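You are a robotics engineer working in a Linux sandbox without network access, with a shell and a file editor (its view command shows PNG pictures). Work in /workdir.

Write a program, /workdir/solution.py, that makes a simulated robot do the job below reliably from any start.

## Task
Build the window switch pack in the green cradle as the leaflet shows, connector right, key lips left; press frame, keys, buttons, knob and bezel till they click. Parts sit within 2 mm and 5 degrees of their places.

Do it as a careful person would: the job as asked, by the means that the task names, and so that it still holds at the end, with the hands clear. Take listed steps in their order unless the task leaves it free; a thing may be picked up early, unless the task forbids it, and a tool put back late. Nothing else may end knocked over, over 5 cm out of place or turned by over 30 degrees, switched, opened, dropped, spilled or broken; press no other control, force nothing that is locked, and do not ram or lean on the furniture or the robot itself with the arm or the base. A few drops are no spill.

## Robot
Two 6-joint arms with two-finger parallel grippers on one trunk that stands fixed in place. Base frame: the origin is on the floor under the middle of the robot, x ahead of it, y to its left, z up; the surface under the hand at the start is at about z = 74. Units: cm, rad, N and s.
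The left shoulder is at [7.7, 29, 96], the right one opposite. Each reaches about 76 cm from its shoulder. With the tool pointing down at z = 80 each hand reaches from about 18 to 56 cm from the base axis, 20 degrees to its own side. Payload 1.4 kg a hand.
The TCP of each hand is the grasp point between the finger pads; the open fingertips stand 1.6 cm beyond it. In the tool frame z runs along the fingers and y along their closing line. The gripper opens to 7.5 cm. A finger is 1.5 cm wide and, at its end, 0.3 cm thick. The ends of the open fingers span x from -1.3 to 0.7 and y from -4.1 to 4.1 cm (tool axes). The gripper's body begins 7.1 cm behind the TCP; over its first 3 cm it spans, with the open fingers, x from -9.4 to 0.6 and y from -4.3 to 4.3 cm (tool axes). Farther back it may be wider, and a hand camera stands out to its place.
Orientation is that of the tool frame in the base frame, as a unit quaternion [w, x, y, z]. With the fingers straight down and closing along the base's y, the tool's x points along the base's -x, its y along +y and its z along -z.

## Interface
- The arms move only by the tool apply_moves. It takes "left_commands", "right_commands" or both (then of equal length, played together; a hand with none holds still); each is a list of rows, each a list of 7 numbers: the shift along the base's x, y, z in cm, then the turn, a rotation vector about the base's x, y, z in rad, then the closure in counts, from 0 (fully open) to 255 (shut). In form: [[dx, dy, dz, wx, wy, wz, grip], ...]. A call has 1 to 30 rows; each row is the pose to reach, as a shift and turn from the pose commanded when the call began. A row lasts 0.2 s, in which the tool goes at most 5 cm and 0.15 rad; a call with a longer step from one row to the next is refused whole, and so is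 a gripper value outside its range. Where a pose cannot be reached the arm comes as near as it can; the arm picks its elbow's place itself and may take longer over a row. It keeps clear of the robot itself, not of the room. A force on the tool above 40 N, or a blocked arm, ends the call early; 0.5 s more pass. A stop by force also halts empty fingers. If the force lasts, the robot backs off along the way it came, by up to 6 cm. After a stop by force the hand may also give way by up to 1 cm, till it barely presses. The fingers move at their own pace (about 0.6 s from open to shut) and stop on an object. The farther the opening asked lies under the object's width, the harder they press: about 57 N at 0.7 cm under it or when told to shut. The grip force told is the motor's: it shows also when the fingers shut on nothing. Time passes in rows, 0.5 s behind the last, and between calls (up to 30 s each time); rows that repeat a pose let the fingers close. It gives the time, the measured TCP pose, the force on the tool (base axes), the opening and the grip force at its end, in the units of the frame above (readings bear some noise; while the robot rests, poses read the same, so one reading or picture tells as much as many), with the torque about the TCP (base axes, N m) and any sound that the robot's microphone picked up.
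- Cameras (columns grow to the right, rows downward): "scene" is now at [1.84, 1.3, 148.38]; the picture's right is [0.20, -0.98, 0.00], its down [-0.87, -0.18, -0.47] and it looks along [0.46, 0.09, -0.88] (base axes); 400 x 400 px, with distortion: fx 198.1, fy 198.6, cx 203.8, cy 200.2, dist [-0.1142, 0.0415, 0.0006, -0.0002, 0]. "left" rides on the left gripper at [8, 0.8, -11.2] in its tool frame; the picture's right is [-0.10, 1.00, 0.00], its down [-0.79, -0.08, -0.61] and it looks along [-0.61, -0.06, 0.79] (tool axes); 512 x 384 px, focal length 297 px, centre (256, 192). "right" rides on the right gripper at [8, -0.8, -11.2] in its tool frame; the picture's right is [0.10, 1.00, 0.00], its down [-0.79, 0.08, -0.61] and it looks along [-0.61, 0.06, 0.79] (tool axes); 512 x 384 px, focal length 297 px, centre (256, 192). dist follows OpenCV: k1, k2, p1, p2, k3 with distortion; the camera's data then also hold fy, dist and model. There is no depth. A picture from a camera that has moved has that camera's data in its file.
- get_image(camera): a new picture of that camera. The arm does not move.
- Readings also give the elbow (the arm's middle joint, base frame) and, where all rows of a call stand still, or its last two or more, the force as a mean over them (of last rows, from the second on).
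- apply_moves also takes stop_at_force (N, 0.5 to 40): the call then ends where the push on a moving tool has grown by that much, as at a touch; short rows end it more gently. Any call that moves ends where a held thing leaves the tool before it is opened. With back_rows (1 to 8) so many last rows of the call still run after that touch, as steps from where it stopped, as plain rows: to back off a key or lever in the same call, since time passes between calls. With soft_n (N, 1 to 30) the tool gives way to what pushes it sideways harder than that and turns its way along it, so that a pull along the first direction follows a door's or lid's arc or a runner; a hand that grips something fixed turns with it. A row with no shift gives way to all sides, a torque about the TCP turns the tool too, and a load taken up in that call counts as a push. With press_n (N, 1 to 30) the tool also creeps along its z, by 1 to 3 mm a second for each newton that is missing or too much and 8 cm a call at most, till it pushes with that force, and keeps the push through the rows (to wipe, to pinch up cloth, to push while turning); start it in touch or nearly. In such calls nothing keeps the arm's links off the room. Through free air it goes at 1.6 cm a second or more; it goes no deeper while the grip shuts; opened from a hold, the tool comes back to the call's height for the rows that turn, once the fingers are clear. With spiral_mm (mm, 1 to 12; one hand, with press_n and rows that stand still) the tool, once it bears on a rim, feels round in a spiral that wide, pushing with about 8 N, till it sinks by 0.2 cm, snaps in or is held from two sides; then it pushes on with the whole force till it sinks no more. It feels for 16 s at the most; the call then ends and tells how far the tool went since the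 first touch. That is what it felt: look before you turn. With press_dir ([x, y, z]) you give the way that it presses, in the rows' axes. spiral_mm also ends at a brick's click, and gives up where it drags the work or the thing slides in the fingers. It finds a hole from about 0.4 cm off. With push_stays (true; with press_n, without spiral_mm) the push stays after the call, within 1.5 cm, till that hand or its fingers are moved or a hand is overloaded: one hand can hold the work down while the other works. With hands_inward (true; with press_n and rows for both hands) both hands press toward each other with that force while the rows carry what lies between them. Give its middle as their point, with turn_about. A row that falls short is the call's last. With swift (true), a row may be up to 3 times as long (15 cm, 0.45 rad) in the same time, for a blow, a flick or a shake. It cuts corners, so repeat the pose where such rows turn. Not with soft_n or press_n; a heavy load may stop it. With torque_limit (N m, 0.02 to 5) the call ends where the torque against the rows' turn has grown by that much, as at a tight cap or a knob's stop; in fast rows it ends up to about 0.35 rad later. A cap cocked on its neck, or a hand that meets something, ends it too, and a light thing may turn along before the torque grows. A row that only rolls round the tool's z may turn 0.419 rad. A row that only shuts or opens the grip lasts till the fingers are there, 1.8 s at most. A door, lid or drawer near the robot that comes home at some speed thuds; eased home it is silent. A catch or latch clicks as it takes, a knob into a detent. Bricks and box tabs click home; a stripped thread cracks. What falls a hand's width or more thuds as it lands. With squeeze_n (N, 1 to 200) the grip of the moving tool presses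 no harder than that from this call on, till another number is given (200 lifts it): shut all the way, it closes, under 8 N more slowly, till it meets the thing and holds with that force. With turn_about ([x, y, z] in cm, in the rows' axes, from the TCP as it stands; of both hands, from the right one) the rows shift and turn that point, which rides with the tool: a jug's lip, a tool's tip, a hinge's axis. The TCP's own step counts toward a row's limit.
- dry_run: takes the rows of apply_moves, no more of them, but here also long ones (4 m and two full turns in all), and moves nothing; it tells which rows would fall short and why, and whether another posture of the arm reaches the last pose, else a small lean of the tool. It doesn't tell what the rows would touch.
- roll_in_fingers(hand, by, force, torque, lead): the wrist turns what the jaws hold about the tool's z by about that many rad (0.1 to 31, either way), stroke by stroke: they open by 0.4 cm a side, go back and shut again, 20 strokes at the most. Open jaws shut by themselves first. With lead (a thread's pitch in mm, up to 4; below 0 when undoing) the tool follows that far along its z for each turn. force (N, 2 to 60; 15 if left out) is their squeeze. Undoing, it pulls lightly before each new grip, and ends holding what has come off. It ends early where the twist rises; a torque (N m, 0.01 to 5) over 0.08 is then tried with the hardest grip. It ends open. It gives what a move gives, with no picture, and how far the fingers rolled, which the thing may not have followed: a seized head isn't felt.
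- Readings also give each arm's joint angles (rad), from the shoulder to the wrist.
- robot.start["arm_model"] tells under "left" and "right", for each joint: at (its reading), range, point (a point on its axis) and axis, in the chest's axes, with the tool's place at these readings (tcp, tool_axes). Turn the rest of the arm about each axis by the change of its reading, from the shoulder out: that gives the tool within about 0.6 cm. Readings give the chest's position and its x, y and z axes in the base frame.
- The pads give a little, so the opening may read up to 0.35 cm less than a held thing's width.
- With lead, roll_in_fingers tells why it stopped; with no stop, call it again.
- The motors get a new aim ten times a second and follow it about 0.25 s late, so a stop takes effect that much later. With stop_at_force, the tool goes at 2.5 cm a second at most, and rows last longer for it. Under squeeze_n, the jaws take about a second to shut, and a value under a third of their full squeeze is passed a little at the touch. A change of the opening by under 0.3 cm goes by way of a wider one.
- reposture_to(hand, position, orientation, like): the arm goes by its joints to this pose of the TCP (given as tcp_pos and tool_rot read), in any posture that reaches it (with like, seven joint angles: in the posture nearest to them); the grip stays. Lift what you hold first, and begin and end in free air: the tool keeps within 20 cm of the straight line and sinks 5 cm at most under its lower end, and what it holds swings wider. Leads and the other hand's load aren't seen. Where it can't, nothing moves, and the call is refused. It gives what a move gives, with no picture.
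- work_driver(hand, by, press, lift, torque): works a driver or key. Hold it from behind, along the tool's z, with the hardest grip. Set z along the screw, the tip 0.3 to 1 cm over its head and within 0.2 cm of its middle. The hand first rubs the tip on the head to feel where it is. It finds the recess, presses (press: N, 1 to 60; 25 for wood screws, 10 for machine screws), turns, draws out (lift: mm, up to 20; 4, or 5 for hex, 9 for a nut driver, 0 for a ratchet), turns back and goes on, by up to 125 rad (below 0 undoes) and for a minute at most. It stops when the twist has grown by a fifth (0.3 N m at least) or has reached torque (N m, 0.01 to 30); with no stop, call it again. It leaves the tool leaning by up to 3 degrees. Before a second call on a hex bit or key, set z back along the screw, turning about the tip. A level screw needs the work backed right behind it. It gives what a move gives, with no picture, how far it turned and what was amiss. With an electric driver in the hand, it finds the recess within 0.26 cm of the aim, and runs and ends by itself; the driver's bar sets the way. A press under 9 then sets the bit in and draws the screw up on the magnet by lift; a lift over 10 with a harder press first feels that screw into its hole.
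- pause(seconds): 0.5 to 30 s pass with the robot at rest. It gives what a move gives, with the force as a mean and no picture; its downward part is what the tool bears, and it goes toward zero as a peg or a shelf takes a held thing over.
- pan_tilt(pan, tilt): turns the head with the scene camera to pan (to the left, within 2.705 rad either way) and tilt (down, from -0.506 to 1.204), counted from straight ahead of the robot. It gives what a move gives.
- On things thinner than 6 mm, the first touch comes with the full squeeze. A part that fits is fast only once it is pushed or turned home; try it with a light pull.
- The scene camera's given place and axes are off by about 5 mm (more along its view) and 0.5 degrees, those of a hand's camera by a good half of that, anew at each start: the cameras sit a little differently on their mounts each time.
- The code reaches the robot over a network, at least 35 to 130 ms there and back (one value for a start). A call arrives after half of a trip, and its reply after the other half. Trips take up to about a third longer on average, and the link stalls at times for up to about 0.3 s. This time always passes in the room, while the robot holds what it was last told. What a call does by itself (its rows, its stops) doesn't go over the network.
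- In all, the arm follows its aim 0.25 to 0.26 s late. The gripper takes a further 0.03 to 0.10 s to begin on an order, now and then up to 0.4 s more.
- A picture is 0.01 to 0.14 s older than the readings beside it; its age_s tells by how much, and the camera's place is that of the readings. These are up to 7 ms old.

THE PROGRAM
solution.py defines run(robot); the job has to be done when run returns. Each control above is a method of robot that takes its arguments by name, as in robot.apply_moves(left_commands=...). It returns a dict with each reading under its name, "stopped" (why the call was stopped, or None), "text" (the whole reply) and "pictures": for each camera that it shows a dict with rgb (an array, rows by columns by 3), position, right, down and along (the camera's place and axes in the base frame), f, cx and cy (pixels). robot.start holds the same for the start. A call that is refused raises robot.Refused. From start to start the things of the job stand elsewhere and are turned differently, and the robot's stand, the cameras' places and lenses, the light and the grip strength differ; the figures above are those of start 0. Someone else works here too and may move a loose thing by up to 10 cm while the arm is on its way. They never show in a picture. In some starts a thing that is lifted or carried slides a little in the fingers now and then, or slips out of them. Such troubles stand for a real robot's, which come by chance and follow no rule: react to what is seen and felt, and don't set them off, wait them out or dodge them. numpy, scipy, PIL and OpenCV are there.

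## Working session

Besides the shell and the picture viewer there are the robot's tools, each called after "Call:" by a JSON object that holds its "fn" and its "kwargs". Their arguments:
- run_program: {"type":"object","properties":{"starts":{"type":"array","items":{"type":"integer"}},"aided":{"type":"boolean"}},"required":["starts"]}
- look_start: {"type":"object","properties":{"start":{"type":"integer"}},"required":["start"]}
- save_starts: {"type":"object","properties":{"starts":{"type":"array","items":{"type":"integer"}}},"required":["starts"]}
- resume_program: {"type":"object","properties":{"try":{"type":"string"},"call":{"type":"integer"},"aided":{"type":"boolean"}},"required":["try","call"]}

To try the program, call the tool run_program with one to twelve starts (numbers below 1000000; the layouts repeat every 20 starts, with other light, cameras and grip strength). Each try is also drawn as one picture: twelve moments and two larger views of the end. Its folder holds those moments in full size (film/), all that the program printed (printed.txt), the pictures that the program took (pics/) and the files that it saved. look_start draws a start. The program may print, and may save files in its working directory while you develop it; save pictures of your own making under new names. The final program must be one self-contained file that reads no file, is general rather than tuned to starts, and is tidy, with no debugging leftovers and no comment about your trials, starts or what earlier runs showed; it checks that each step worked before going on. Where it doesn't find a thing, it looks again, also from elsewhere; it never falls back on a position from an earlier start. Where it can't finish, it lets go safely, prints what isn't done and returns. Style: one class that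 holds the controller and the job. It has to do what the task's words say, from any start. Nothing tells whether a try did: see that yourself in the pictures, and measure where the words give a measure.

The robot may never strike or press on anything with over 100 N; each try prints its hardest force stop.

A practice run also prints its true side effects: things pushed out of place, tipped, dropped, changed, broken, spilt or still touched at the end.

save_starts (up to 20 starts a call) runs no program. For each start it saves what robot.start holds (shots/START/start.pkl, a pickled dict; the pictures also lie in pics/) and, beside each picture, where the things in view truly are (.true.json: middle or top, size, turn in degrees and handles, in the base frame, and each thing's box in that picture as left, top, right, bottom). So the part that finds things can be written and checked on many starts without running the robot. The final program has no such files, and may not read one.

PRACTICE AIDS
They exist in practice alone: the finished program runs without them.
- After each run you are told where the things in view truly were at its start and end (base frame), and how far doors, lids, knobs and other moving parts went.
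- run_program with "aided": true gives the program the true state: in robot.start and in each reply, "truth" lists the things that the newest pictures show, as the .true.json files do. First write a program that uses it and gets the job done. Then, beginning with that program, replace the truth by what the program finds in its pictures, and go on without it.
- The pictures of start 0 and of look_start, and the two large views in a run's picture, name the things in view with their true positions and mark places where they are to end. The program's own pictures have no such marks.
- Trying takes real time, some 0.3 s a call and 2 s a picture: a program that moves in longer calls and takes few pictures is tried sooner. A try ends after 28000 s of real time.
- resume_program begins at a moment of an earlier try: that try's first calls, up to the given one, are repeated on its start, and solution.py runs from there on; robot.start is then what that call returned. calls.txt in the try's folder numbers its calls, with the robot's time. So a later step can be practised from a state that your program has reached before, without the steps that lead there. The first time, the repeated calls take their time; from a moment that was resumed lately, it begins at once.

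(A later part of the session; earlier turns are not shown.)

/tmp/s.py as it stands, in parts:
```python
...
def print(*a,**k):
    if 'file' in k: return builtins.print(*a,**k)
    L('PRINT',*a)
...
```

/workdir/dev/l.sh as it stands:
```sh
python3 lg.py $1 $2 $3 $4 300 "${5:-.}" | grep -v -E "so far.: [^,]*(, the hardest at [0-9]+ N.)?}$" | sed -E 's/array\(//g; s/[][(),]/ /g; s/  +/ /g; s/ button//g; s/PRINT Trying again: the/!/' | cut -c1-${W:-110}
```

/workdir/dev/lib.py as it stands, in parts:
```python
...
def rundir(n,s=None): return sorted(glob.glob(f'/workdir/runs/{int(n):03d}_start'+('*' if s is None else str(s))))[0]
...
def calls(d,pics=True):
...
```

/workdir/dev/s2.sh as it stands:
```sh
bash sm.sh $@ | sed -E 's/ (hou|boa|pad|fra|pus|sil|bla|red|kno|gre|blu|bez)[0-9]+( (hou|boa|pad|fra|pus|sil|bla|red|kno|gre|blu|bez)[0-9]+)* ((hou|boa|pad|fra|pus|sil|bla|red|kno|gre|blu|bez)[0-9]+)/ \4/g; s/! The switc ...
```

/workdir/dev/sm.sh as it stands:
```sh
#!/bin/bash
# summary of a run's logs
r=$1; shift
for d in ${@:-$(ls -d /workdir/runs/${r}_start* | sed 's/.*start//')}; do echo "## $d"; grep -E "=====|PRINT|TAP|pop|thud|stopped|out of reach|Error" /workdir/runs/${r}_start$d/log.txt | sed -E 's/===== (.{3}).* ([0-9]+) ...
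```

Call:
{"fn": "run_program", "kwargs": {"starts": [99,101,103,104,105,106,108,109,112,116,119,120], "aided": true}}

```text
start 99: the program ran to its end; ended at 470 s after 203 calls; force stops 0; side effects: none; picture: runs/037_start99/film.png
truly, at the start (base frame, cm): dark grey housing middle [44.7, 30.5, 74.9], turned -45.0 degrees; green circuit board middle [34.5, 30.3, 74.1], turned -46.0 degrees; silicone key pad middle [24.6, 20.9, 75.5], turned -43.0 degrees; orange pusher middle [53.0, 18.5, 75.0], turned 51.0 degrees; orange pusher middle [47.6, -3.3, 75.0], turned 118.0 degrees; orange pusher middle [43.4, 21.5, 75.0], turned 108.0 degrees; orange pusher middle [53.7, -2.5, 75.0], turned -153.0 degrees; white guide frame middle [26.3, 6.2, 75.3], turned -47.0 degrees; silver window key middle [58.6, 3.7, 74.9], turned -38.0 degrees; silver window key middle [56.4, 7.3, 74.9], turned -45.0 degrees; black window key middle [52.4, 1.4, 74.9], turned -171.0 degrees; black window key middle [56.8, -5.8, 74.9], turned -94.0 degrees; red push button middle [63.2, 0.1, 74.7], turned 34.0 degrees; blue push button middle [32.7, -2.1, 74.7], turned 108.0 degrees; green push button middle [46.4, -8.4, 74.7], turned -18.0 degrees; black mirror knob middle [34.2, 14.0, 75.0], turned 40.0 degrees
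truly, at the end (base frame, cm): dark grey housing middle [46.8, 11.2, 75.7], turned -45.0 degrees; green circuit board middle [33.6, 28.2, 75.2], turned -45.0 degrees; silicone key pad middle [24.6, 20.9, 75.5], turned -43.0 degrees; orange pusher middle [47.6, -3.3, 75.0], turned 118.0 degrees; orange pusher middle [43.4, 21.5, 75.0], turned 108.0 degrees; white guide frame middle [26.3, 6.2, 75.3], turned -47.0 degrees; silver window key middle [58.6, 3.7, 74.9], turned -38.0 degrees; silver window key middle [56.4, 7.3, 74.9], turned -45.0 degrees; black window key middle [52.4, 1.4, 74.9], turned -171.0 degrees; black window key middle [56.8, -5.8, 74.9], turned -94.0 degrees; blue push button middle [32.7, -2.1, 74.7], turned 108.0 degrees; grey trim bezel middle [64.4, 8.4, 74.7], turned 137.0 degrees; grey tray middle [10.1, 41.9, 75.1], turned -45.0 degrees; door middle [15.7, -79.3, 99.9], turned to 0.0 degrees (shut 0.0, open 100.0)
truly, parts that move: door turns from 0 (shut) to 100 (open) degrees: 0 at the start, 0 to 0 on the way, 0 at the end
1 0 0

start 101: the program ran to its end; ended at 1120 s after 614 calls; force stops 0; side effects: none; picture: runs/037_start101/film.png
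truly, at the start (base frame, cm): dark grey housing middle [55.8, 13.3, 74.9], turned -94.0 degrees; green circuit board middle [46.0, 11.3, 75.4], turned -90.0 degrees; silicone key pad middle [36.6, 11.3, 75.5], turned -99.0 degrees; orange pusher middle [33.4, -21.7, 75.0], turned 154.0 degrees; orange pusher middle [35.6, -26.1, 75.0], turned 153.0 degrees; orange pusher middle [52.7, -29.1, 75.0], turned -58.0 degrees; white guide frame middle [28.1, 12.0, 75.7], turned -84.0 degrees; silver window key middle [48.3, -22.1, 74.9], turned -78.0 degrees; silver window key middle [48.8, -30.5, 74.9], turned -74.0 degrees; black window key middle [38.3, -22.3, 74.9], turned -122.0 degrees; black window key middle [37.3, -34.7, 74.9], turned -114.0 degrees; red push button middle [33.6, 1.1, 74.7], turned -158.0 degrees; blue push button middle [32.3, -30.2, 74.7], turned -154.0 degrees; green push button middle [40.5, 0.7, 74.7], turned -128.0 degrees; black mirror knob middle [27.1, -0.2, 75.0], turned 138.0 degrees; grey trim bezel middle [55.9, -13.7, 74.7], turned -98.0 degrees
truly, at the end (base frame, cm): dark grey housing middle [46.0, -10.2, 75.7], turned -90.0 degrees; white guide frame middle [46.0, -9.5, 76.7], turned -90.0 degrees; silver window key middle [47.2, -7.2, 77.5], turned -90.0 degrees; silver window key middle [44.8, -7.2, 77.5], turned -90.0 degrees; black window key middle [44.8, -11.4, 77.5], turned -90.0 degrees; black window key middle [47.2, -11.4, 77.5], turned -90.0 degrees; blue push button middle [47.2, -15.3, 77.5], turned 90.0 degrees; green push button middle [44.8, -15.3, 77.5], turned 90.0 degrees; black mirror knob middle [47.2, -3.7, 77.7], turned 54.0 degrees; grey trim bezel middle [46.0, -9.5, 76.8], turned 90.0 degrees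; grey tray middle [41.8, 37.5, 75.1], turned -90.0 degrees
17 10 0

start 103: the program ran to its end; ended at 1271 s after 614 calls; force stops 0; side effects: none; picture: runs/037_start103/film.png
truly, at the start (base frame, cm): dark grey housing middle [37.3, 32.9, 74.9], turned -42.0 degrees; green circuit board middle [29.5, 28.3, 75.2], turned -45.0 degrees; silicone key pad middle [25.8, 19.8, 75.5], turned -43.0 degrees; orange pusher middle [41.4, 45.5, 75.0], turned -30.0 degrees; orange pusher middle [34.6, 15.6, 75.0], turned -57.0 degrees; orange pusher middle [50.9, 17.4, 75.0], turned 76.0 degrees; orange pusher middle [44.9, -10.6, 75.0], turned -147.0 degrees; white guide frame middle [34.3, -0.9, 74.7], turned 115.0 degrees; silver window key middle [54.9, -2.5, 74.9], turned -64.0 degrees; silver window key middle [48.4, -3.2, 74.9], turned -60.0 degrees; black window key middle [52.5, 2.0, 74.9], turned -90.0 degrees; black window key middle [55.3, -9.9, 74.9], turned -174.0 degrees; red push button middle [52.4, 13.7, 74.7], turned -38.0 degrees; blue push button middle [25.5, 4.9, 74.7], turned 43.0 degrees; green push button middle [58.7, -4.2, 74.7], turned 150.0 degrees; black mirror knob middle [44.8, -19.0, 75.0], turned 99.0 degrees
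truly, at the end (base frame, cm): white guide frame middle [46.3, 11.6, 76.7], turned -45.0 degrees; silver window key middle [43.9, 12.3, 77.5], turned -46.0 degrees; silver window key middle [45.6, 14.0, 77.5], turned -46.0 degrees; black window key middle [48.5, 11.1, 77.5], turned -45.0 degrees; black window key middle [46.8, 9.4, 77.5], turned -45.0 degrees; blue push button middle [51.3, 8.3, 77.5], turned -45.0 degrees; green push button middle [49.6, 6.7, 77.5], turned 45.0 degrees; black mirror knob middle [43.1, 16.6, 77.7], turned 59.0 degrees; grey trim bezel middle [46.3, 11.6, 76.8], turned 135.0 degrees; grey tray middle [10.1, 41.9, 75.1], turned -45.0 degrees; door middle [15.7, -79.3, 99.9], turned to 0.0 degrees (shut 0.0, open 100.0)
truly, parts that move: door turns from 0 (shut) to 100 (open) degrees: 0 at the start, 0 to 0 on the way, 0 at the end
17 10 0

start 104: the program ran to its end; ended at 1132 s after 587 calls; force stops 0; side effects: none; picture: runs/037_start104/film.png
truly, at the start (base frame, cm): dark grey housing middle [54.1, 28.2, 74.9], turned -41.0 degrees; green circuit board middle [39.9, 27.6, 75.4], turned -58.0 degrees; silicone key pad middle [33.6, 22.7, 75.5], turned -44.0 degrees; orange pusher middle [41.3, 16.1, 75.0], turned 131.0 degrees; orange pusher middle [64.5, -2.2, 75.0], turned 17.0 degrees; orange pusher middle [61.2, 20.4, 75.0], turned 144.0 degrees; orange pusher middle [40.5, 6.4, 75.0], turned -173.0 degrees; white guide frame middle [27.9, 15.2, 75.7], turned -49.0 degrees; silver window key middle [62.3, 2.6, 74.9], turned -24.0 degrees; silver window key middle [59.5, -9.7, 74.9], turned -66.0 degrees; black window key middle [55.1, -4.1, 74.9], turned -53.0 degrees; black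 window key middle [69.9, -12.4, 74.9], turned 114.0 degrees; red push button middle [50.6, -6.8, 74.7], turned -166.0 degrees; blue push button middle [48.6, 39.8, 74.7], turned -4.0 degrees; green push button middle [49.7, -15.1, 74.7], turned 56.0 degrees; black mirror knob middle [38.9, 0.3, 75.0], turned 25.0 degrees
truly, at the end (base frame, cm): white guide frame middle [53.4, 11.6, 76.7], turned -45.0 degrees; silver window key middle [52.6, 14.1, 77.5], turned -45.0 degrees; silver window key middle [50.9, 12.4, 77.5], turned -44.0 degrees; black window key middle [55.6, 11.1, 77.5], turned -44.0 degrees; black window key middle [53.9, 9.4, 77.5], turned -44.0 degrees; red push button middle [48.4, 14.9, 77.5], turned 136.0 degrees; blue push button middle [58.3, 8.4, 77.5], turned -44.0 degrees; green push button middle [56.6, 6.7, 77.5], turned -44.0 degrees; black mirror knob middle [50.1, 16.6, 77.7], turned -19.0 degrees; grey trim bezel middle [53.4, 11.6, 76.8], turned -44.0 degrees; grey tray middle [17.2, 41.9, 75.1], turned -45.0 degrees; door middle [22.8, -79.3, 99.9], turned to 0.0 degrees (shut 0.0, open 100.0)
truly, parts that move: door turns from 0 (shut) to 100 (open) degrees: 0 at the start, 0 to 0 on the way, 0 at the end
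17 10 0

start 105: the program ran to its end; ended at 1452 s after 666 calls; force stops 0; side effects: none; picture: runs/037_start105/film.png
truly, at the start (base frame, cm): dark grey housing middle [58.4, -10.4, 74.9], turned -93.0 degrees; green circuit board middle [49.4, -8.9, 75.4], turned -89.0 degrees; silicone key pad middle [41.0, -7.9, 75.5], turned -92.0 degrees; orange pusher middle [35.0, -31.5, 75.0], turned 131.0 degrees; orange pusher middle [39.6, -48.3, 75.0], turned 170.0 degrees; orange pusher middle [31.6, -42.1, 75.0], turned -176.0 degrees; orange pusher middle [32.6, -18.4, 75.0], turned -22.0 degrees; white guide frame middle [33.7, -8.0, 75.7], turned -84.0 degrees; silver window key middle [50.5, -42.9, 74.9], turned 47.0 degrees; black window key middle [37.7, -52.3, 74.9], turned 149.0 degrees; red push button middle [28.4, -19.4, 74.7], turned -6.0 degrees; blue push button middle [31.8, -29.8, 74.7], turned 95.0 degrees; black mirror knob middle [36.2, -25.0, 75.0], turned -32.0 degrees; grey trim bezel middle [60.3, -35.8, 74.7], turned -85.0 degrees; grey tray middle [46.8, 17.5, 75.1], turned -90.0 degrees
truly, at the end (base frame, cm): dark grey housing middle [51.0, -30.2, 75.7], turned -90.0 degrees; white guide frame middle [51.0, -29.5, 76.7], turned -90.0 degrees; silver window key middle [52.1, -27.2, 77.5], turned -88.0 degrees; silver window key middle [49.8, -27.2, 77.5], turned -89.0 degrees; black window key middle [49.8, -31.4, 77.5], turned -90.0 degrees; black window key middle [52.2, -31.4, 77.5], turned -90.0 degrees; red push button middle [49.7, -23.7, 77.5], turned -180.0 degrees; blue push button middle [52.2, -35.3, 77.5], turned -89.0 degrees; green push button middle [49.8, -35.3, 77.5], turned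 91.0 degrees; black mirror knob middle [52.1, -23.7, 77.7], turned -135.0 degrees; grey trim bezel middle [51.0, -29.5, 76.8], turned 90.0 degrees; grey tray middle [46.8, 17.5, 75.1], turned -90.0 degrees
17 10 0

start 106: the program ran to its end; ended at 1497 s after 714 calls; force stops 0; side effects: none; picture: runs/037_start106/film.png
truly, at the start (base frame, cm): dark grey housing middle [47.1, 27.9, 74.9], turned -62.0 degrees; green circuit board middle [32.7, 26.9, 75.4], turned -61.0 degrees; silicone key pad middle [26.0, 22.3, 75.5], turned -46.0 degrees; orange pusher middle [56.0, -8.6, 75.0], turned -147.0 degrees; orange pusher middle [47.3, -8.9, 75.0], turned 93.0 degrees; orange pusher middle [33.0, 3.0, 75.0], turned 29.0 degrees; orange pusher middle [50.2, -10.8, 75.0], turned -85.0 degrees; white guide frame middle [44.0, 5.2, 75.6], turned 120.0 degrees; silver window key middle [57.6, 2.5, 74.9], turned -21.0 degrees; silver window key middle [59.2, 11.2, 74.9], turned -66.0 degrees; black window key middle [50.9, -5.1, 74.9], turned -52.0 degrees; black window key middle [39.9, -4.0, 74.9], turned -62.0 degrees; red push button middle [60.7, -2.3, 74.7], turned -6.0 degrees; blue push button middle [30.2, 0.9, 74.7], turned -85.0 degrees; green push button middle [30.4, 8.0, 74.7], turned 156.0 degrees; black mirror knob middle [54.8, -16.1, 75.0], turned -32.0 degrees
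truly, at the end (base frame, cm): dark grey housing middle [46.8, 11.2, 75.7], turned -45.0 degrees; white guide frame middle [46.3, 11.7, 76.7], turned -45.0 degrees; silver window key middle [43.9, 12.4, 77.5], turned -47.0 degrees; silver window key middle [45.6, 14.1, 77.5], turned -47.0 degrees; black window key middle [46.8, 9.5, 77.5], turned -46.0 degrees; black window key middle [48.5, 11.1, 77.5], turned -45.0 degrees; red push button middle [41.4, 15.0, 77.5], turned -135.0 degrees; blue push button middle [51.2, 8.4, 77.5], turned -136.0 degrees; green push button middle [49.5, 6.7, 77.5], turned 45.0 degrees; black mirror knob middle [43.1, 16.6, 77.7], turned -78.0 degrees; grey trim bezel middle [46.3, 11.7, 76.8], turned -45.0 degrees; grey tray middle [10.1, 41.9, 75.1], turned -45.0 degrees; door middle [15.7, -79.3, 99.9], turned to 0.0 degrees (shut 0.0, open 100.0)
truly, parts that move: door turns from 0 (shut) to 100 (open) degrees: 0 at the start, 0 to 0 on the way, 0 at the end
17 10 0

start 108: the program ran to its end; ended at 1398 s after 729 calls; force stops 0; side effects: none; picture: runs/037_start108/film.png
truly, at the start (base frame, cm): dark grey housing middle [50.2, 23.8, 74.9], turned 115.0 degrees; green circuit board middle [35.5, 24.0, 75.4], turned -54.0 degrees; silicone key pad middle [29.6, 17.3, 75.5], turned -45.0 degrees; orange pusher middle [48.7, 0.2, 74.4], turned 120.0 degrees; orange pusher middle [24.2, 2.2, 75.0], turned 69.0 degrees; orange pusher middle [36.6, -1.6, 75.0], turned 136.0 degrees; orange pusher middle [51.3, -5.3, 75.0], turned 57.0 degrees; white guide frame middle [23.8, 11.4, 75.7], turned -41.0 degrees; silver window key middle [58.6, -2.1, 74.9], turned -125.0 degrees; silver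 window key middle [63.5, 0.0, 74.9], turned 113.0 degrees; black window key middle [39.5, -4.8, 74.9], turned -52.0 degrees; black window key middle [48.3, -14.5, 74.9], turned -47.0 degrees; red push button middle [28.6, -2.0, 74.7], turned 13.0 degrees; green push button middle [57.9, -12.9, 74.7], turned 30.0 degrees; black mirror knob middle [43.4, 14.8, 75.0], turned 39.0 degrees; grey trim bezel middle [68.0, 7.0, 74.7], turned 143.0 degrees
truly, at the end (base frame, cm): dark grey housing middle [50.4, 7.6, 75.7], turned -45.0 degrees; white guide frame middle [49.9, 8.1, 76.7], turned -45.0 degrees; silver window key middle [49.1, 10.5, 77.5], turned -45.0 degrees; silver window key middle [47.4, 8.8, 77.5], turned -45.0 degrees; black window key middle [52.1, 7.6, 77.5], turned -45.0 degrees; black window key middle [50.4, 5.9, 77.5], turned -45.0 degrees; red push button middle [44.9, 11.3, 77.5], turned -44.0 degrees; blue push button middle [54.8, 4.8, 77.5], turned -135.0 degrees; green push button middle [53.1, 3.1, 77.5], turned -45.0 degrees; black mirror knob middle [46.6, 13.0, 77.7], turned 12.0 degrees; grey trim bezel middle [49.9, 8.1, 76.8], turned -45.0 degrees; grey tray middle [13.6, 38.4, 75.1], turned -45.0 degrees; door middle [19.2, -82.9, 99.9], turned to 0.0 degrees (shut 0.0, open 100.0)
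truly, parts that move: door turns from 0 (shut) to 100 (open) degrees: 0 at the start, 0 to 0 on the way, 0 at the end
17 10 0

start 109: the program ran to its end; ended at 1289 s after 634 calls; force stops 0; side effects: none; picture: runs/037_start109/film.png
truly, at the start (base frame, cm): dark grey housing middle [46.9, 24.7, 74.9], turned 127.0 degrees; green circuit board middle [36.7, 23.7, 75.4], turned -43.0 degrees; silicone key pad middle [29.0, 17.9, 75.5], turned -46.0 degrees; orange pusher middle [30.3, 0.1, 75.0], turned -179.0 degrees; orange pusher middle [34.3, 0.9, 75.0], turned -74.0 degrees; orange pusher middle [44.3, -19.6, 75.0], turned 77.0 degrees; orange pusher middle [54.9, 13.9, 75.0], turned 54.0 degrees; white guide frame middle [21.9, 10.0, 75.7], turned -43.0 degrees; silver window key middle [58.7, -0.8, 74.9], turned -44.0 degrees; silver window key middle [56.6, -12.6, 74.9], turned -66.0 degrees; black window key middle [56.9, -5.2, 74.9], turned -80.0 degrees; black window key middle [56.8, -18.7, 74.9], turned 19.0 degrees; red push button middle [50.4, -14.1, 74.7], turned -161.0 degrees; blue push button middle [44.7, 5.0, 74.7], turned 136.0 degrees; green push button middle [61.2, 15.9, 74.7], turned -57.0 degrees; black mirror knob middle [71.1, -14.9, 75.0], turned 120.0 degrees
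truly, at the end (base frame, cm): dark grey housing middle [50.3, 7.6, 75.7], turned -45.0 degrees; white guide frame middle [49.9, 8.1, 76.7], turned -45.0 degrees; silver window key middle [49.1, 10.5, 77.5], turned -46.0 degrees; silver window key middle [47.4, 8.8, 77.5], turned -44.0 degrees; black window key middle [50.4, 5.8, 77.5], turned -45.0 degrees; black window key middle [52.1, 7.6, 77.5], turned -44.0 degrees; red push button middle [44.9, 11.3, 77.5], turned 135.0 degrees; blue push button middle [54.8, 4.8, 77.5], turned 45.0 degrees; green push button middle [53.1, 3.1, 77.5], turned -135.0 degrees; black mirror knob middle [46.6, 13.0, 77.7], turned 71.0 degrees; grey trim bezel middle [49.9, 8.1, 76.8], turned 135.0 degrees; grey tray middle [13.7, 38.4, 75.1], turned -45.0 degrees; door middle [19.2, -82.9, 99.9], turned to 0.0 degrees (shut 0.0, open 100.0)
truly, parts that move: door turns from 0 (shut) to 100 (open) degrees: 0 at the start, 0 to 0 on the way, 0 at the end
17 10 0

start 112: the program ran to its end; ended at 1495 s after 709 calls; force stops 0; side effects: none; picture: runs/037_start112/film.png
truly, at the start (base frame, cm): dark grey housing middle [44.5, 27.2, 74.9], turned -36.0 degrees; green circuit board middle [35.0, 23.9, 75.4], turned -51.0 degrees; silicone key pad middle [30.5, 14.1, 75.3], turned -43.0 degrees; orange pusher middle [46.3, -13.4, 75.0], turned 119.0 degrees; orange pusher middle [32.9, -3.1, 75.0], turned -72.0 degrees; white guide frame middle [21.9, 11.1, 75.7], turned -55.0 degrees; silver window key middle [55.3, -1.7, 74.9], turned -66.0 degrees; silver window key middle [66.5, -13.1, 74.9], turned -55.0 degrees; black window key middle [60.4, 1.2, 74.9], turned -170.0 degrees;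 black window key middle [56.3, -21.3, 74.9], turned 45.0 degrees; red push button middle [41.7, 15.3, 74.7], turned 87.0 degrees; blue push button middle [44.1, 17.9, 74.7], turned -50.0 degrees; black mirror knob middle [47.6, -7.6, 75.0], turned -108.0 degrees; grey trim bezel middle [63.2, 9.8, 74.7], turned -45.0 degrees; door middle [19.2, -82.9, 99.9], turned to 0.0 degrees (shut 0.0, open 100.0); grey tray middle [13.7, 38.4, 75.1], turned -45.0 degrees
truly, at the end (base frame, cm): white guide frame middle [49.9, 8.1, 76.7], turned -45.0 degrees; silver window key middle [49.1, 10.5, 77.5], turned -45.0 degrees; silver window key middle [47.4, 8.8, 77.5], turned -44.0 degrees; black window key middle [50.4, 5.9, 77.5], turned -45.0 degrees; black window key middle [52.1, 7.6, 77.5], turned -45.0 degrees; red push button middle [44.9, 11.3, 77.5], turned -44.0 degrees; blue push button middle [54.8, 4.9, 77.5], turned -134.0 degrees; green push button middle [53.2, 3.2, 77.5], turned -46.0 degrees; black mirror knob middle [46.6, 13.0, 77.7], turned -154.0 degrees; grey trim bezel middle [49.9, 8.1, 76.8], turned -45.0 degrees; grey tray middle [13.7, 38.4, 75.1], turned -45.0 degrees; door middle [19.2, -82.9, 99.9], turned to 0.0 degrees (shut 0.0, open 100.0)
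truly, parts that move: door turns from 0 (shut) to 100 (open) degrees: 0 at the start, 0 to 0 on the way, 0 at the end
17 10 0

start 116: the program ran to its end; ended at 1199 s after 629 calls; force stops 0; side effects: none; picture: runs/037_start116/film.png
truly, at the start (base frame, cm): dark grey housing middle [39.4, 31.5, 74.9], turned -49.0 degrees; green circuit board middle [31.1, 30.0, 75.2], turned -45.0 degrees; silicone key pad middle [27.5, 21.6, 75.5], turned -39.0 degrees; orange pusher middle [59.6, -8.9, 75.0], turned 104.0 degrees; orange pusher middle [29.6, 4.1, 75.0], turned -130.0 degrees; orange pusher middle [58.9, 6.7, 75.0], turned 73.0 degrees; orange pusher middle [37.2, 17.8, 75.0], turned 15.0 degrees; white guide frame middle [20.7, 16.5, 75.7], turned -49.0 degrees; silver window key middle [56.4, 1.3, 74.9], turned -18.0 degrees; silver window key middle [64.7, 3.6, 74.9], turned -53.0 degrees; black window key middle [50.9, -6.6, 74.9], turned -59.0 degrees; black window key middle [60.3, -2.4, 74.9], turned -30.0 degrees; red push button middle [34.0, 12.7, 74.7], turned -140.0 degrees; blue push button middle [46.4, -5.5, 74.7], turned 14.0 degrees; green push button middle [55.1, -3.3, 74.7], turned -173.0 degrees; black mirror knob middle [39.9, -4.0, 75.0], turned 74.0 degrees
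truly, at the end (base frame, cm): dark grey housing middle [46.8, 11.1, 75.7], turned -45.0 degrees; white guide frame middle [46.3, 11.6, 76.7], turned -45.0 degrees; silver window key middle [45.6, 14.1, 77.5], turned -47.0 degrees; silver window key middle [43.9, 12.4, 77.5], turned -45.0 degrees; black window key middle [48.5, 11.1, 77.5], turned -45.0 degrees; black window key middle [46.8, 9.4, 77.5], turned -45.0 degrees; red push button middle [41.4, 14.9, 77.5], turned 135.0 degrees; blue push button middle [51.3, 8.4, 77.5], turned -45.0 degrees; green push button middle [49.6, 6.7, 77.5], turned 45.0 degrees; black mirror knob middle [43.0, 16.6, 77.7], turned 36.0 degrees; grey trim bezel middle [46.3, 11.6, 76.8], turned 135.0 degrees; grey tray middle [10.1, 41.9, 75.1], turned -45.0 degrees; door middle [15.7, -79.3, 99.9], turned to 0.0 degrees (shut 0.0, open 100.0); leaflet middle [62.6, 35.2, 87.3], turned -51.0 degrees
truly, parts that move: door turns from 0 (shut) to 100 (open) degrees: 0 at the start, 0 to 0 on the way, 0 at the end
17 10 0

start 119: the program ran to its end; ended at 1246 s after 619 calls; force stops 0; side effects: none; picture: runs/037_start119/film.png
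truly, at the start (base frame, cm): dark grey housing middle [44.7, 30.5, 74.9], turned -45.0 degrees; green circuit board middle [34.5, 30.3, 74.1], turned -46.0 degrees; silicone key pad middle [24.6, 20.9, 75.5], turned -43.0 degrees; orange pusher middle [53.0, 18.5, 75.0], turned 51.0 degrees; orange pusher middle [47.6, -3.3, 75.0], turned 118.0 degrees; orange pusher middle [43.4, 21.5, 75.0], turned 108.0 degrees; orange pusher middle [53.7, -2.5, 75.0], turned -153.0 degrees; white guide frame middle [26.3, 6.2, 75.3], turned -47.0 degrees; silver window key middle [58.6, 3.7, 74.9], turned -38.0 degrees; silver window key middle [56.4, 7.3, 74.9], turned -45.0 degrees; black window key middle [52.4, 1.4, 74.9], turned -171.0 degrees; black window key middle [56.8, -5.8, 74.9], turned -94.0 degrees; red push button middle [63.2, 0.1, 74.7], turned 34.0 degrees; blue push button middle [32.7, -2.1, 74.7], turned 108.0 degrees; green push button middle [46.4, -8.4, 74.7], turned -18.0 degrees; black mirror knob middle [34.2, 14.0, 75.0], turned 40.0 degrees
truly, at the end (base frame, cm): dark grey housing middle [46.8, 11.2, 75.7], turned -45.0 degrees; white guide frame middle [46.3, 11.7, 76.7], turned -45.0 degrees; silver window key middle [43.9, 12.4, 77.5], turned -46.0 degrees; silver window key middle [45.6, 14.1, 77.5], turned -46.0 degrees; black window key middle [48.5, 11.1, 77.5], turned -45.0 degrees; black window key middle [46.8, 9.4, 77.5], turned -46.0 degrees; red push button middle [41.4, 14.9, 77.5], turned -45.0 degrees; blue push button middle [51.2, 8.4, 77.5], turned 45.0 degrees; green push button middle [49.5, 6.7, 77.5], turned -45.0 degrees; black mirror knob middle [43.1, 16.6, 77.7], turned -16.0 degrees; grey trim bezel middle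 [46.3, 11.7, 76.8], turned -46.0 degrees; grey tray middle [10.1, 41.9, 75.1], turned -45.0 degrees; door middle [15.7, -79.3, 99.9], turned to 0.0 degrees (shut 0.0, open 100.0)
truly, parts that move: door turns from 0 (shut) to 100 (open) degrees: 0 at the start, 0 to 0 on the way, 0 at the end
17 10 0

start 120: the program ran to its end; ended at 1422 s after 720 calls; force stops 0; side effects: none; picture: runs/037_start120/film.png
truly, at the start (base frame, cm): dark grey housing middle [48.8, 21.3, 74.9], turned -50.0 degrees; green circuit board middle [36.4, 23.7, 75.4], turned -47.0 degrees; silicone key pad middle [30.8, 15.3, 75.5], turned -49.0 degrees; orange pusher middle [54.9, -10.3, 75.0], turned 49.0 degrees; orange pusher middle [61.3, -17.2, 75.0], turned -13.0 degrees; orange pusher middle [50.1, -7.4, 75.0], turned 111.0 degrees; orange pusher middle [37.4, -8.1, 75.0], turned -38.0 degrees; white guide frame middle [24.7, 11.5, 75.7], turned -48.0 degrees; silver window key middle [59.9, 8.5, 74.9], turned -61.0 degrees; silver window key middle [64.5, -4.9, 74.9], turned -56.0 degrees; black window key middle [59.0, -0.6, 74.9], turned -62.0 degrees; black window key middle [58.5, -6.1, 74.9], turned -75.0 degrees; red push button middle [39.2, -1.1, 74.7], turned 80.0 degrees; blue push button middle [32.5, 0.3, 74.7], turned -71.0 degrees; green push button middle [30.1, 2.6, 74.7], turned -155.0 degrees; black mirror knob middle [47.8, -13.2, 75.0], turned 45.0 degrees
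truly, at the end (base frame, cm): dark grey housing middle [50.3, 7.6, 75.7], turned -45.0 degrees; white guide frame middle [49.9, 8.1, 76.7], turned -45.0 degrees; silver window key middle [49.1, 10.5, 77.5], turned -45.0 degrees; silver window key middle [47.4, 8.8, 77.5], turned -44.0 degrees; black window key middle [52.1, 7.5, 77.5], turned -45.0 degrees; black window key middle [50.4, 5.8, 77.5], turned -45.0 degrees; red push button middle [44.9, 11.3, 77.5], turned 45.0 degrees; blue push button middle [54.8, 4.8, 77.5], turned -134.0 degrees; green push button middle [53.1, 3.1, 77.5], turned 135.0 degrees; black mirror knob middle [46.6, 13.0, 77.7], turned 25.0 degrees; grey trim bezel middle [49.9, 8.1, 76.8], turned 135.0 degrees; grey tray middle [13.7, 38.4, 75.1], turned -45.0 degrees; door middle [19.2, -82.9, 99.9], turned to 0.0 degrees (shut 0.0, open 100.0)
truly, parts that move: door turns from 0 (shut) to 100 (open) degrees: 0 at the start, 0 to 0 on the way, 0 at the end
17 10 0
```

```bash
cd /workdir/dev; rm -rf bak/r37; cp -r src bak/r37; sh s2.sh 037
```

```text
## 101	hou29 pus185 TAP223 pus234  ! 242 apply_moves {'heard': 'thud', 'stopped': 'stopped in row 17 (ri ! right arm stopped short: stopped in row 17 (right hand): the held th bla368 ! black key has slid in the fingers. bez568 OK 
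## 103	hou29 fra109  ! 121 apply_moves {'heard': 'thud', 'stopped': 'stopped in row 11 (ri ! right arm stopped short: stopped in row 11 (right hand): the held th bez553 OK 
## 104	hou35 bez523 OK 
## 105	hou36 pad88 3x TAP88 ! pad is out of reach. ! no pad is to be seen. gre535 ! green button has slid in the fingers. bez614 OK 
## 106	hou40 fra137 ! fingers have not caught the frame.  ! 165 apply_moves {'stopped': 'stopped in row 7 (left hand): the held ! left arm stopped short: stopped in row 7 (left hand): the held thing ! fingers have not caught the frame. bez632 ! bezel has slid in the fingers. OK 
## 108	hou30 bez677 OK 
## 109	hou30 blu536 ! blue button has slid in the fingers. bez586 OK 
## 112	hou39 bez620 OK 
## 116	hou34 bez584 OK 
## 119	hou33 boa66  ! 80 apply_moves {'stopped': 'stopped in row 10 (left hand): the held ! left arm stopped short: stopped in row 10 (left hand): the held thin bez552 ! bezel has slid in the fingers. OK 
## 120	hou38  ! 46 apply_moves {'stopped': 'stopped in row 5 (left hand): the held  ! left arm stopped short: stopped in row 5 (left hand): the held thing boa84  ! 94 apply_moves {'heard': 'thud', 'stopped': 'stopped in row 11 (lef ! left arm stopped short: stopped in row 11 (left hand): the held thin bez630 TAP630 OK 
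## 99	hou31 boa61 8x ! fingers have not caught the board. ! Giving up: the board could not be built in. Not done: board, pad, fr 
```

```bash
cd /workdir/dev; W=90 sh l.sh 037 99 61 203 'plan|settle|gap|look' | sed -E 's/(look#[0-9]+) [^*]*/\1 /' | paste - - - - | cut -c1-210; python3 - <<'E'
from lib import *
last=None
for c in calls(rundir(37,99),False):
    if c[0]=='get_image' and 60<c[2]['n']:
        v=[(x['centre'],x['yaw'],x['tilt']) for x in c[2]['truth'] if 'board' in x['name']]
        if v and v!=last: print(c[2]['n'],v);last=v
E
sed -n '/^def grip_from_above/,$p' src/e_kin.py; grep -n -A12 "^HANDLES" src/b_shapes.py | cut -c1-170
```

```text
look#61 *cra.93 *hou.81	plan board@ -21.6 4.8 -0 -2/0 s.88x75 'left' 0 3.8 True 	look#65 *boa.91	settle#66 .3 .5 .1 .4
settle#67 -1.7 -.5 -.2 1 -.2 -.4 -.2 .3	gap 72 4.29 4.4 .1 -0 .4 -0 -.2 0 	look#73 *boa1.00 held -.4 -1 -.2 -.3 .3 -.9 	look#76 *boa.96 held -.1 -1.1 1 -.1 -.6 -1 
look#81 *boa.24	look#84 	plan board@ -20.8 3.3 .8 -0/24 s.98x213 'left' 18 .5 False 	look#86 *boa1.00
settle#87 .4 .5 -.4 .5	settle#88 .1 0 6 3 .2 .7 6.6 2.6	plan board@ -20.9 3.4 .9 -0/23 s1.00x163 'left' 36 1.2 False 	look#100 *boa.97
settle#101 -.4 .7 .5 .5	settle#102 -1.7 0 6.9 3 -1.8 -.1 7.4 4.1	plan board@ -20.9 3.3 .9 -0/24 s.97x159 'left' 5 1.2 False 	look#114 *boa.97
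settle#115 3.5 -.2 -.8 2 -0 -.5 .8 .4	settle#118 .4 -.5 6.4 3 .5 -.5 7.2 2.7	plan board@ -20.8 3.1 1 -0/26 s.97x173 'left' 22 1.9 False 	look#130 *boa.99
settle#131 .8 .1 -.6 .6	settle#132 .4 -.5 6.7 3 .6 .1 7.4 2.8	plan board@ -20.8 3.1 1 -0/27 s.99x162 'left' 43 2.2 False 	look#144 *boa.86
settle#145 .6 .4 -1.6 2 -.6 -.3 -1.3 .7	settle#148 -.5 -.6 7.6 3 -.4 -.3 8.4 10.8	plan board@ -20.9 2.9 1 -0/28 s.86x153 'left' 0 3.2 False 	look#160 *boa.96 sil.11
settle#161 2.3 .9 -3.1 1 -1 .7 -1.3 .9	settle#163 -1.8 .5 3.6 3 -1.6 .2 4.2 2.7	plan board@ -20.8 2.9 1 -0/28 s.96x173 'left' 26 2.8 False 	look#175 *boa.98
settle#176 -2 -.9 -1.5 .5	settle#177 -1.7 -1.2 7.5 3 -1.9 -1.1 8.3 4.6	plan board@ -20.9 2.9 1.1 -0/28 s.98x163 'left' 9 3.1 False 	look#189 *boa.96
settle#190 2.5 -.8 -.2 1 -.2 -.2 .3 .3	settle#192 .7 -.2 7.2 3 1.1 .1 8.1 2.8		
61 [([34.5, 30.3, 74.1], -46.0, 0)]
73 [([34.6, 30.3, 74.1], -48.0, 1)]
76 [([33.7, 28.7, 77.4], -46.0, 1)]
81 [([34.0, 28.7, 74.9], -45.0, 23)]
100 [([33.9, 28.7, 75.0], -45.0, 24)]
114 [([33.8, 28.5, 75.0], -45.0, 26)]
130 [([33.7, 28.4, 75.1], -45.0, 27)]
144 [([33.7, 28.3, 75.1], -45.0, 28)]
189 [([33.6, 28.2, 75.2], -45.0, 30)]
def grip_from_above(x, y, level, facing, pitch):
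    """The tool pose with the pads around a point and the fingers' lowest corner at a level."""
    turn = tool_turn(facing, pitch)
    tip = turn @ (0.3 * np.clip(pitch / 0.45, -1, 1), 0, FINGER_END - 0.35)
    return pose((x - tip[0], y - tip[1], level + FINGER_END * np.cos(pitch) + FINGER_HALF * abs(np.sin(pitch))), turn)


@functools.cache
def grips_on(kind):
    """The ways to hold a part: tool poses in its frame, widths, costs, and whether it can be built in so."""
    grips, low, high, pitches = [], SHAPES[kind].low, SHAPES[kind].high, np.radians(np.arange(-30, 51, 5))
    for rank, (places, facings, width, top, bites) in enumerate(HANDLES[kind.split()[-1]]):
        for place, facing, bite, pitch in itertools.product(places, np.radians(facings), bites, pitches):
            x, y = np.append(place, 0)[:2]
            cost = (bites[0] - bite) * (2 + 12 * abs(pitch)) + 0.04 * abs(x) + abs(y) + 0.8 * (rank > 1)
            grips.append((grip_from_above(x, y, top - bite, facing, pitch), width, cost, rank == 0))
    if kind in LONG:
        width, top = HANDLES[kind][0][2:4]
        fallen = [(ON_TOP, width, top / 2 - min(0.9, high[2])), (ON_SIDE, top, width / 2 - 1.4), (ON_SIDE.T, top, width / 2 - 1.4)]
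        for (lie, across, level), x, facing, pitch in itertools.product(fallen[:3 if top > 1 else 1], (-5.8, -4.2, -2.5, 2.5, 4.2, 5.8),
                                                                        np.radians(ALONG), pitches[2::2]):
            tool = pose((0, 0, top / 2), lie.T) @ grip_from_above(x, 0, level, facing, pitch)
            grips.append((tool, across, 0.2 * abs(abs(x) - 4.2) + 4 * abs(pitch) * (high[2] < 0.5), False))
    else:
        sides = [rotation((0, 0, yaw)) for yaw in np.radians(ALL_ROUND)] + [ON_SIDE, ON_SIDE.T]
        for side, pitch, rise in itertools.product(sides, np.radians(np.arange(5, 360, 15)), (0, 0.3) if kind == "pusher" else (0,)):
            turn, middle = side @ tool_turn(0, pitch), (low + high) / 2 + (0, 0, rise)
            room = ((high - low) / 2 - FINGER_HALF * np.abs(turn[:, 0])) / np.abs(turn[:, 2]).clip(0.01)
            depth = min(0.4, room[np.abs(turn[:, 2]) > 0.6].min())
            grips.append((pose(middle + turn[:, 2] * (depth - FINGER_END), turn), abs(turn[:, 1] @ (high - low)),
                          0.2 + 0.4 * ("key" in kind and abs(turn[1, 1]) < 0.5), False))
    return Record(**dict(zip(("tools", "widths", "costs", "final"), map(np.array, zip(*grips)))))
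179:HANDLES = {
180-    "housing": [((-2.5, 2.5), ALONG, 5.0, 1.15, [0.9]), ((-5.8, 5.8), ALONG, 5.0, 1.15, [0.95]),
181-                ((-7.32,), ACROSS_IT, 0.16, 1.15, [0.55]), ((8.05,), ACROSS_IT, 1.62, 1.15, [0.58])],
182-    "board": [((0,), ALONG, 4.4, 0.16, [0.6, 0.4, 0.16]), ((-6.6, -5.8, -3, 3, 5.8, 6.6), ALONG, 4.4, 0.16, [0.65, 0.16])],
183-    "pad": [((0,), ALONG, 4.42, 0.22, [0.7, 0.45, 0.22]), ((-6.6, -5.8, -3, 3, 5.8, 6.6), ALONG, 4.42, 0.22, [0.7, 0.22])],
184-    "frame": [((0,), ALONG, 5.0, 0.3, [0.65, 0.3]), ((-4, 4), ALONG, 5.0, 0.3, [0.7, 0.3])],
185-    "bezel": [((0,), ALONG, 5.72, 1.49, [1.05]), ((-6, -3, 3, 6), ALONG, 5.72, 1.49, [1.2]),
186-              (list(itertools.product((-4.28, 0, 4.28), (-1.2, 0, 1.2))), ACROSS_IT, 1.3, 1.49, [0.7])],
187-    "pusher": [((0,), ALL_ROUND, 0.8, 2.0, [0.95])],
188-    "key": [((0,), ALONG, 1.88, 1.76, [1.05]), ((-0.5, 0.5), ALONG, 1.88, 1.76, [1.05])],
189-    "button": [((0,), ALL_ROUND, 1.4, 1.47, [1.0])],
190-    "knob": [((0,), range(0, 360, 15), 1.48, 2.05, [1.15])],
191-}
```

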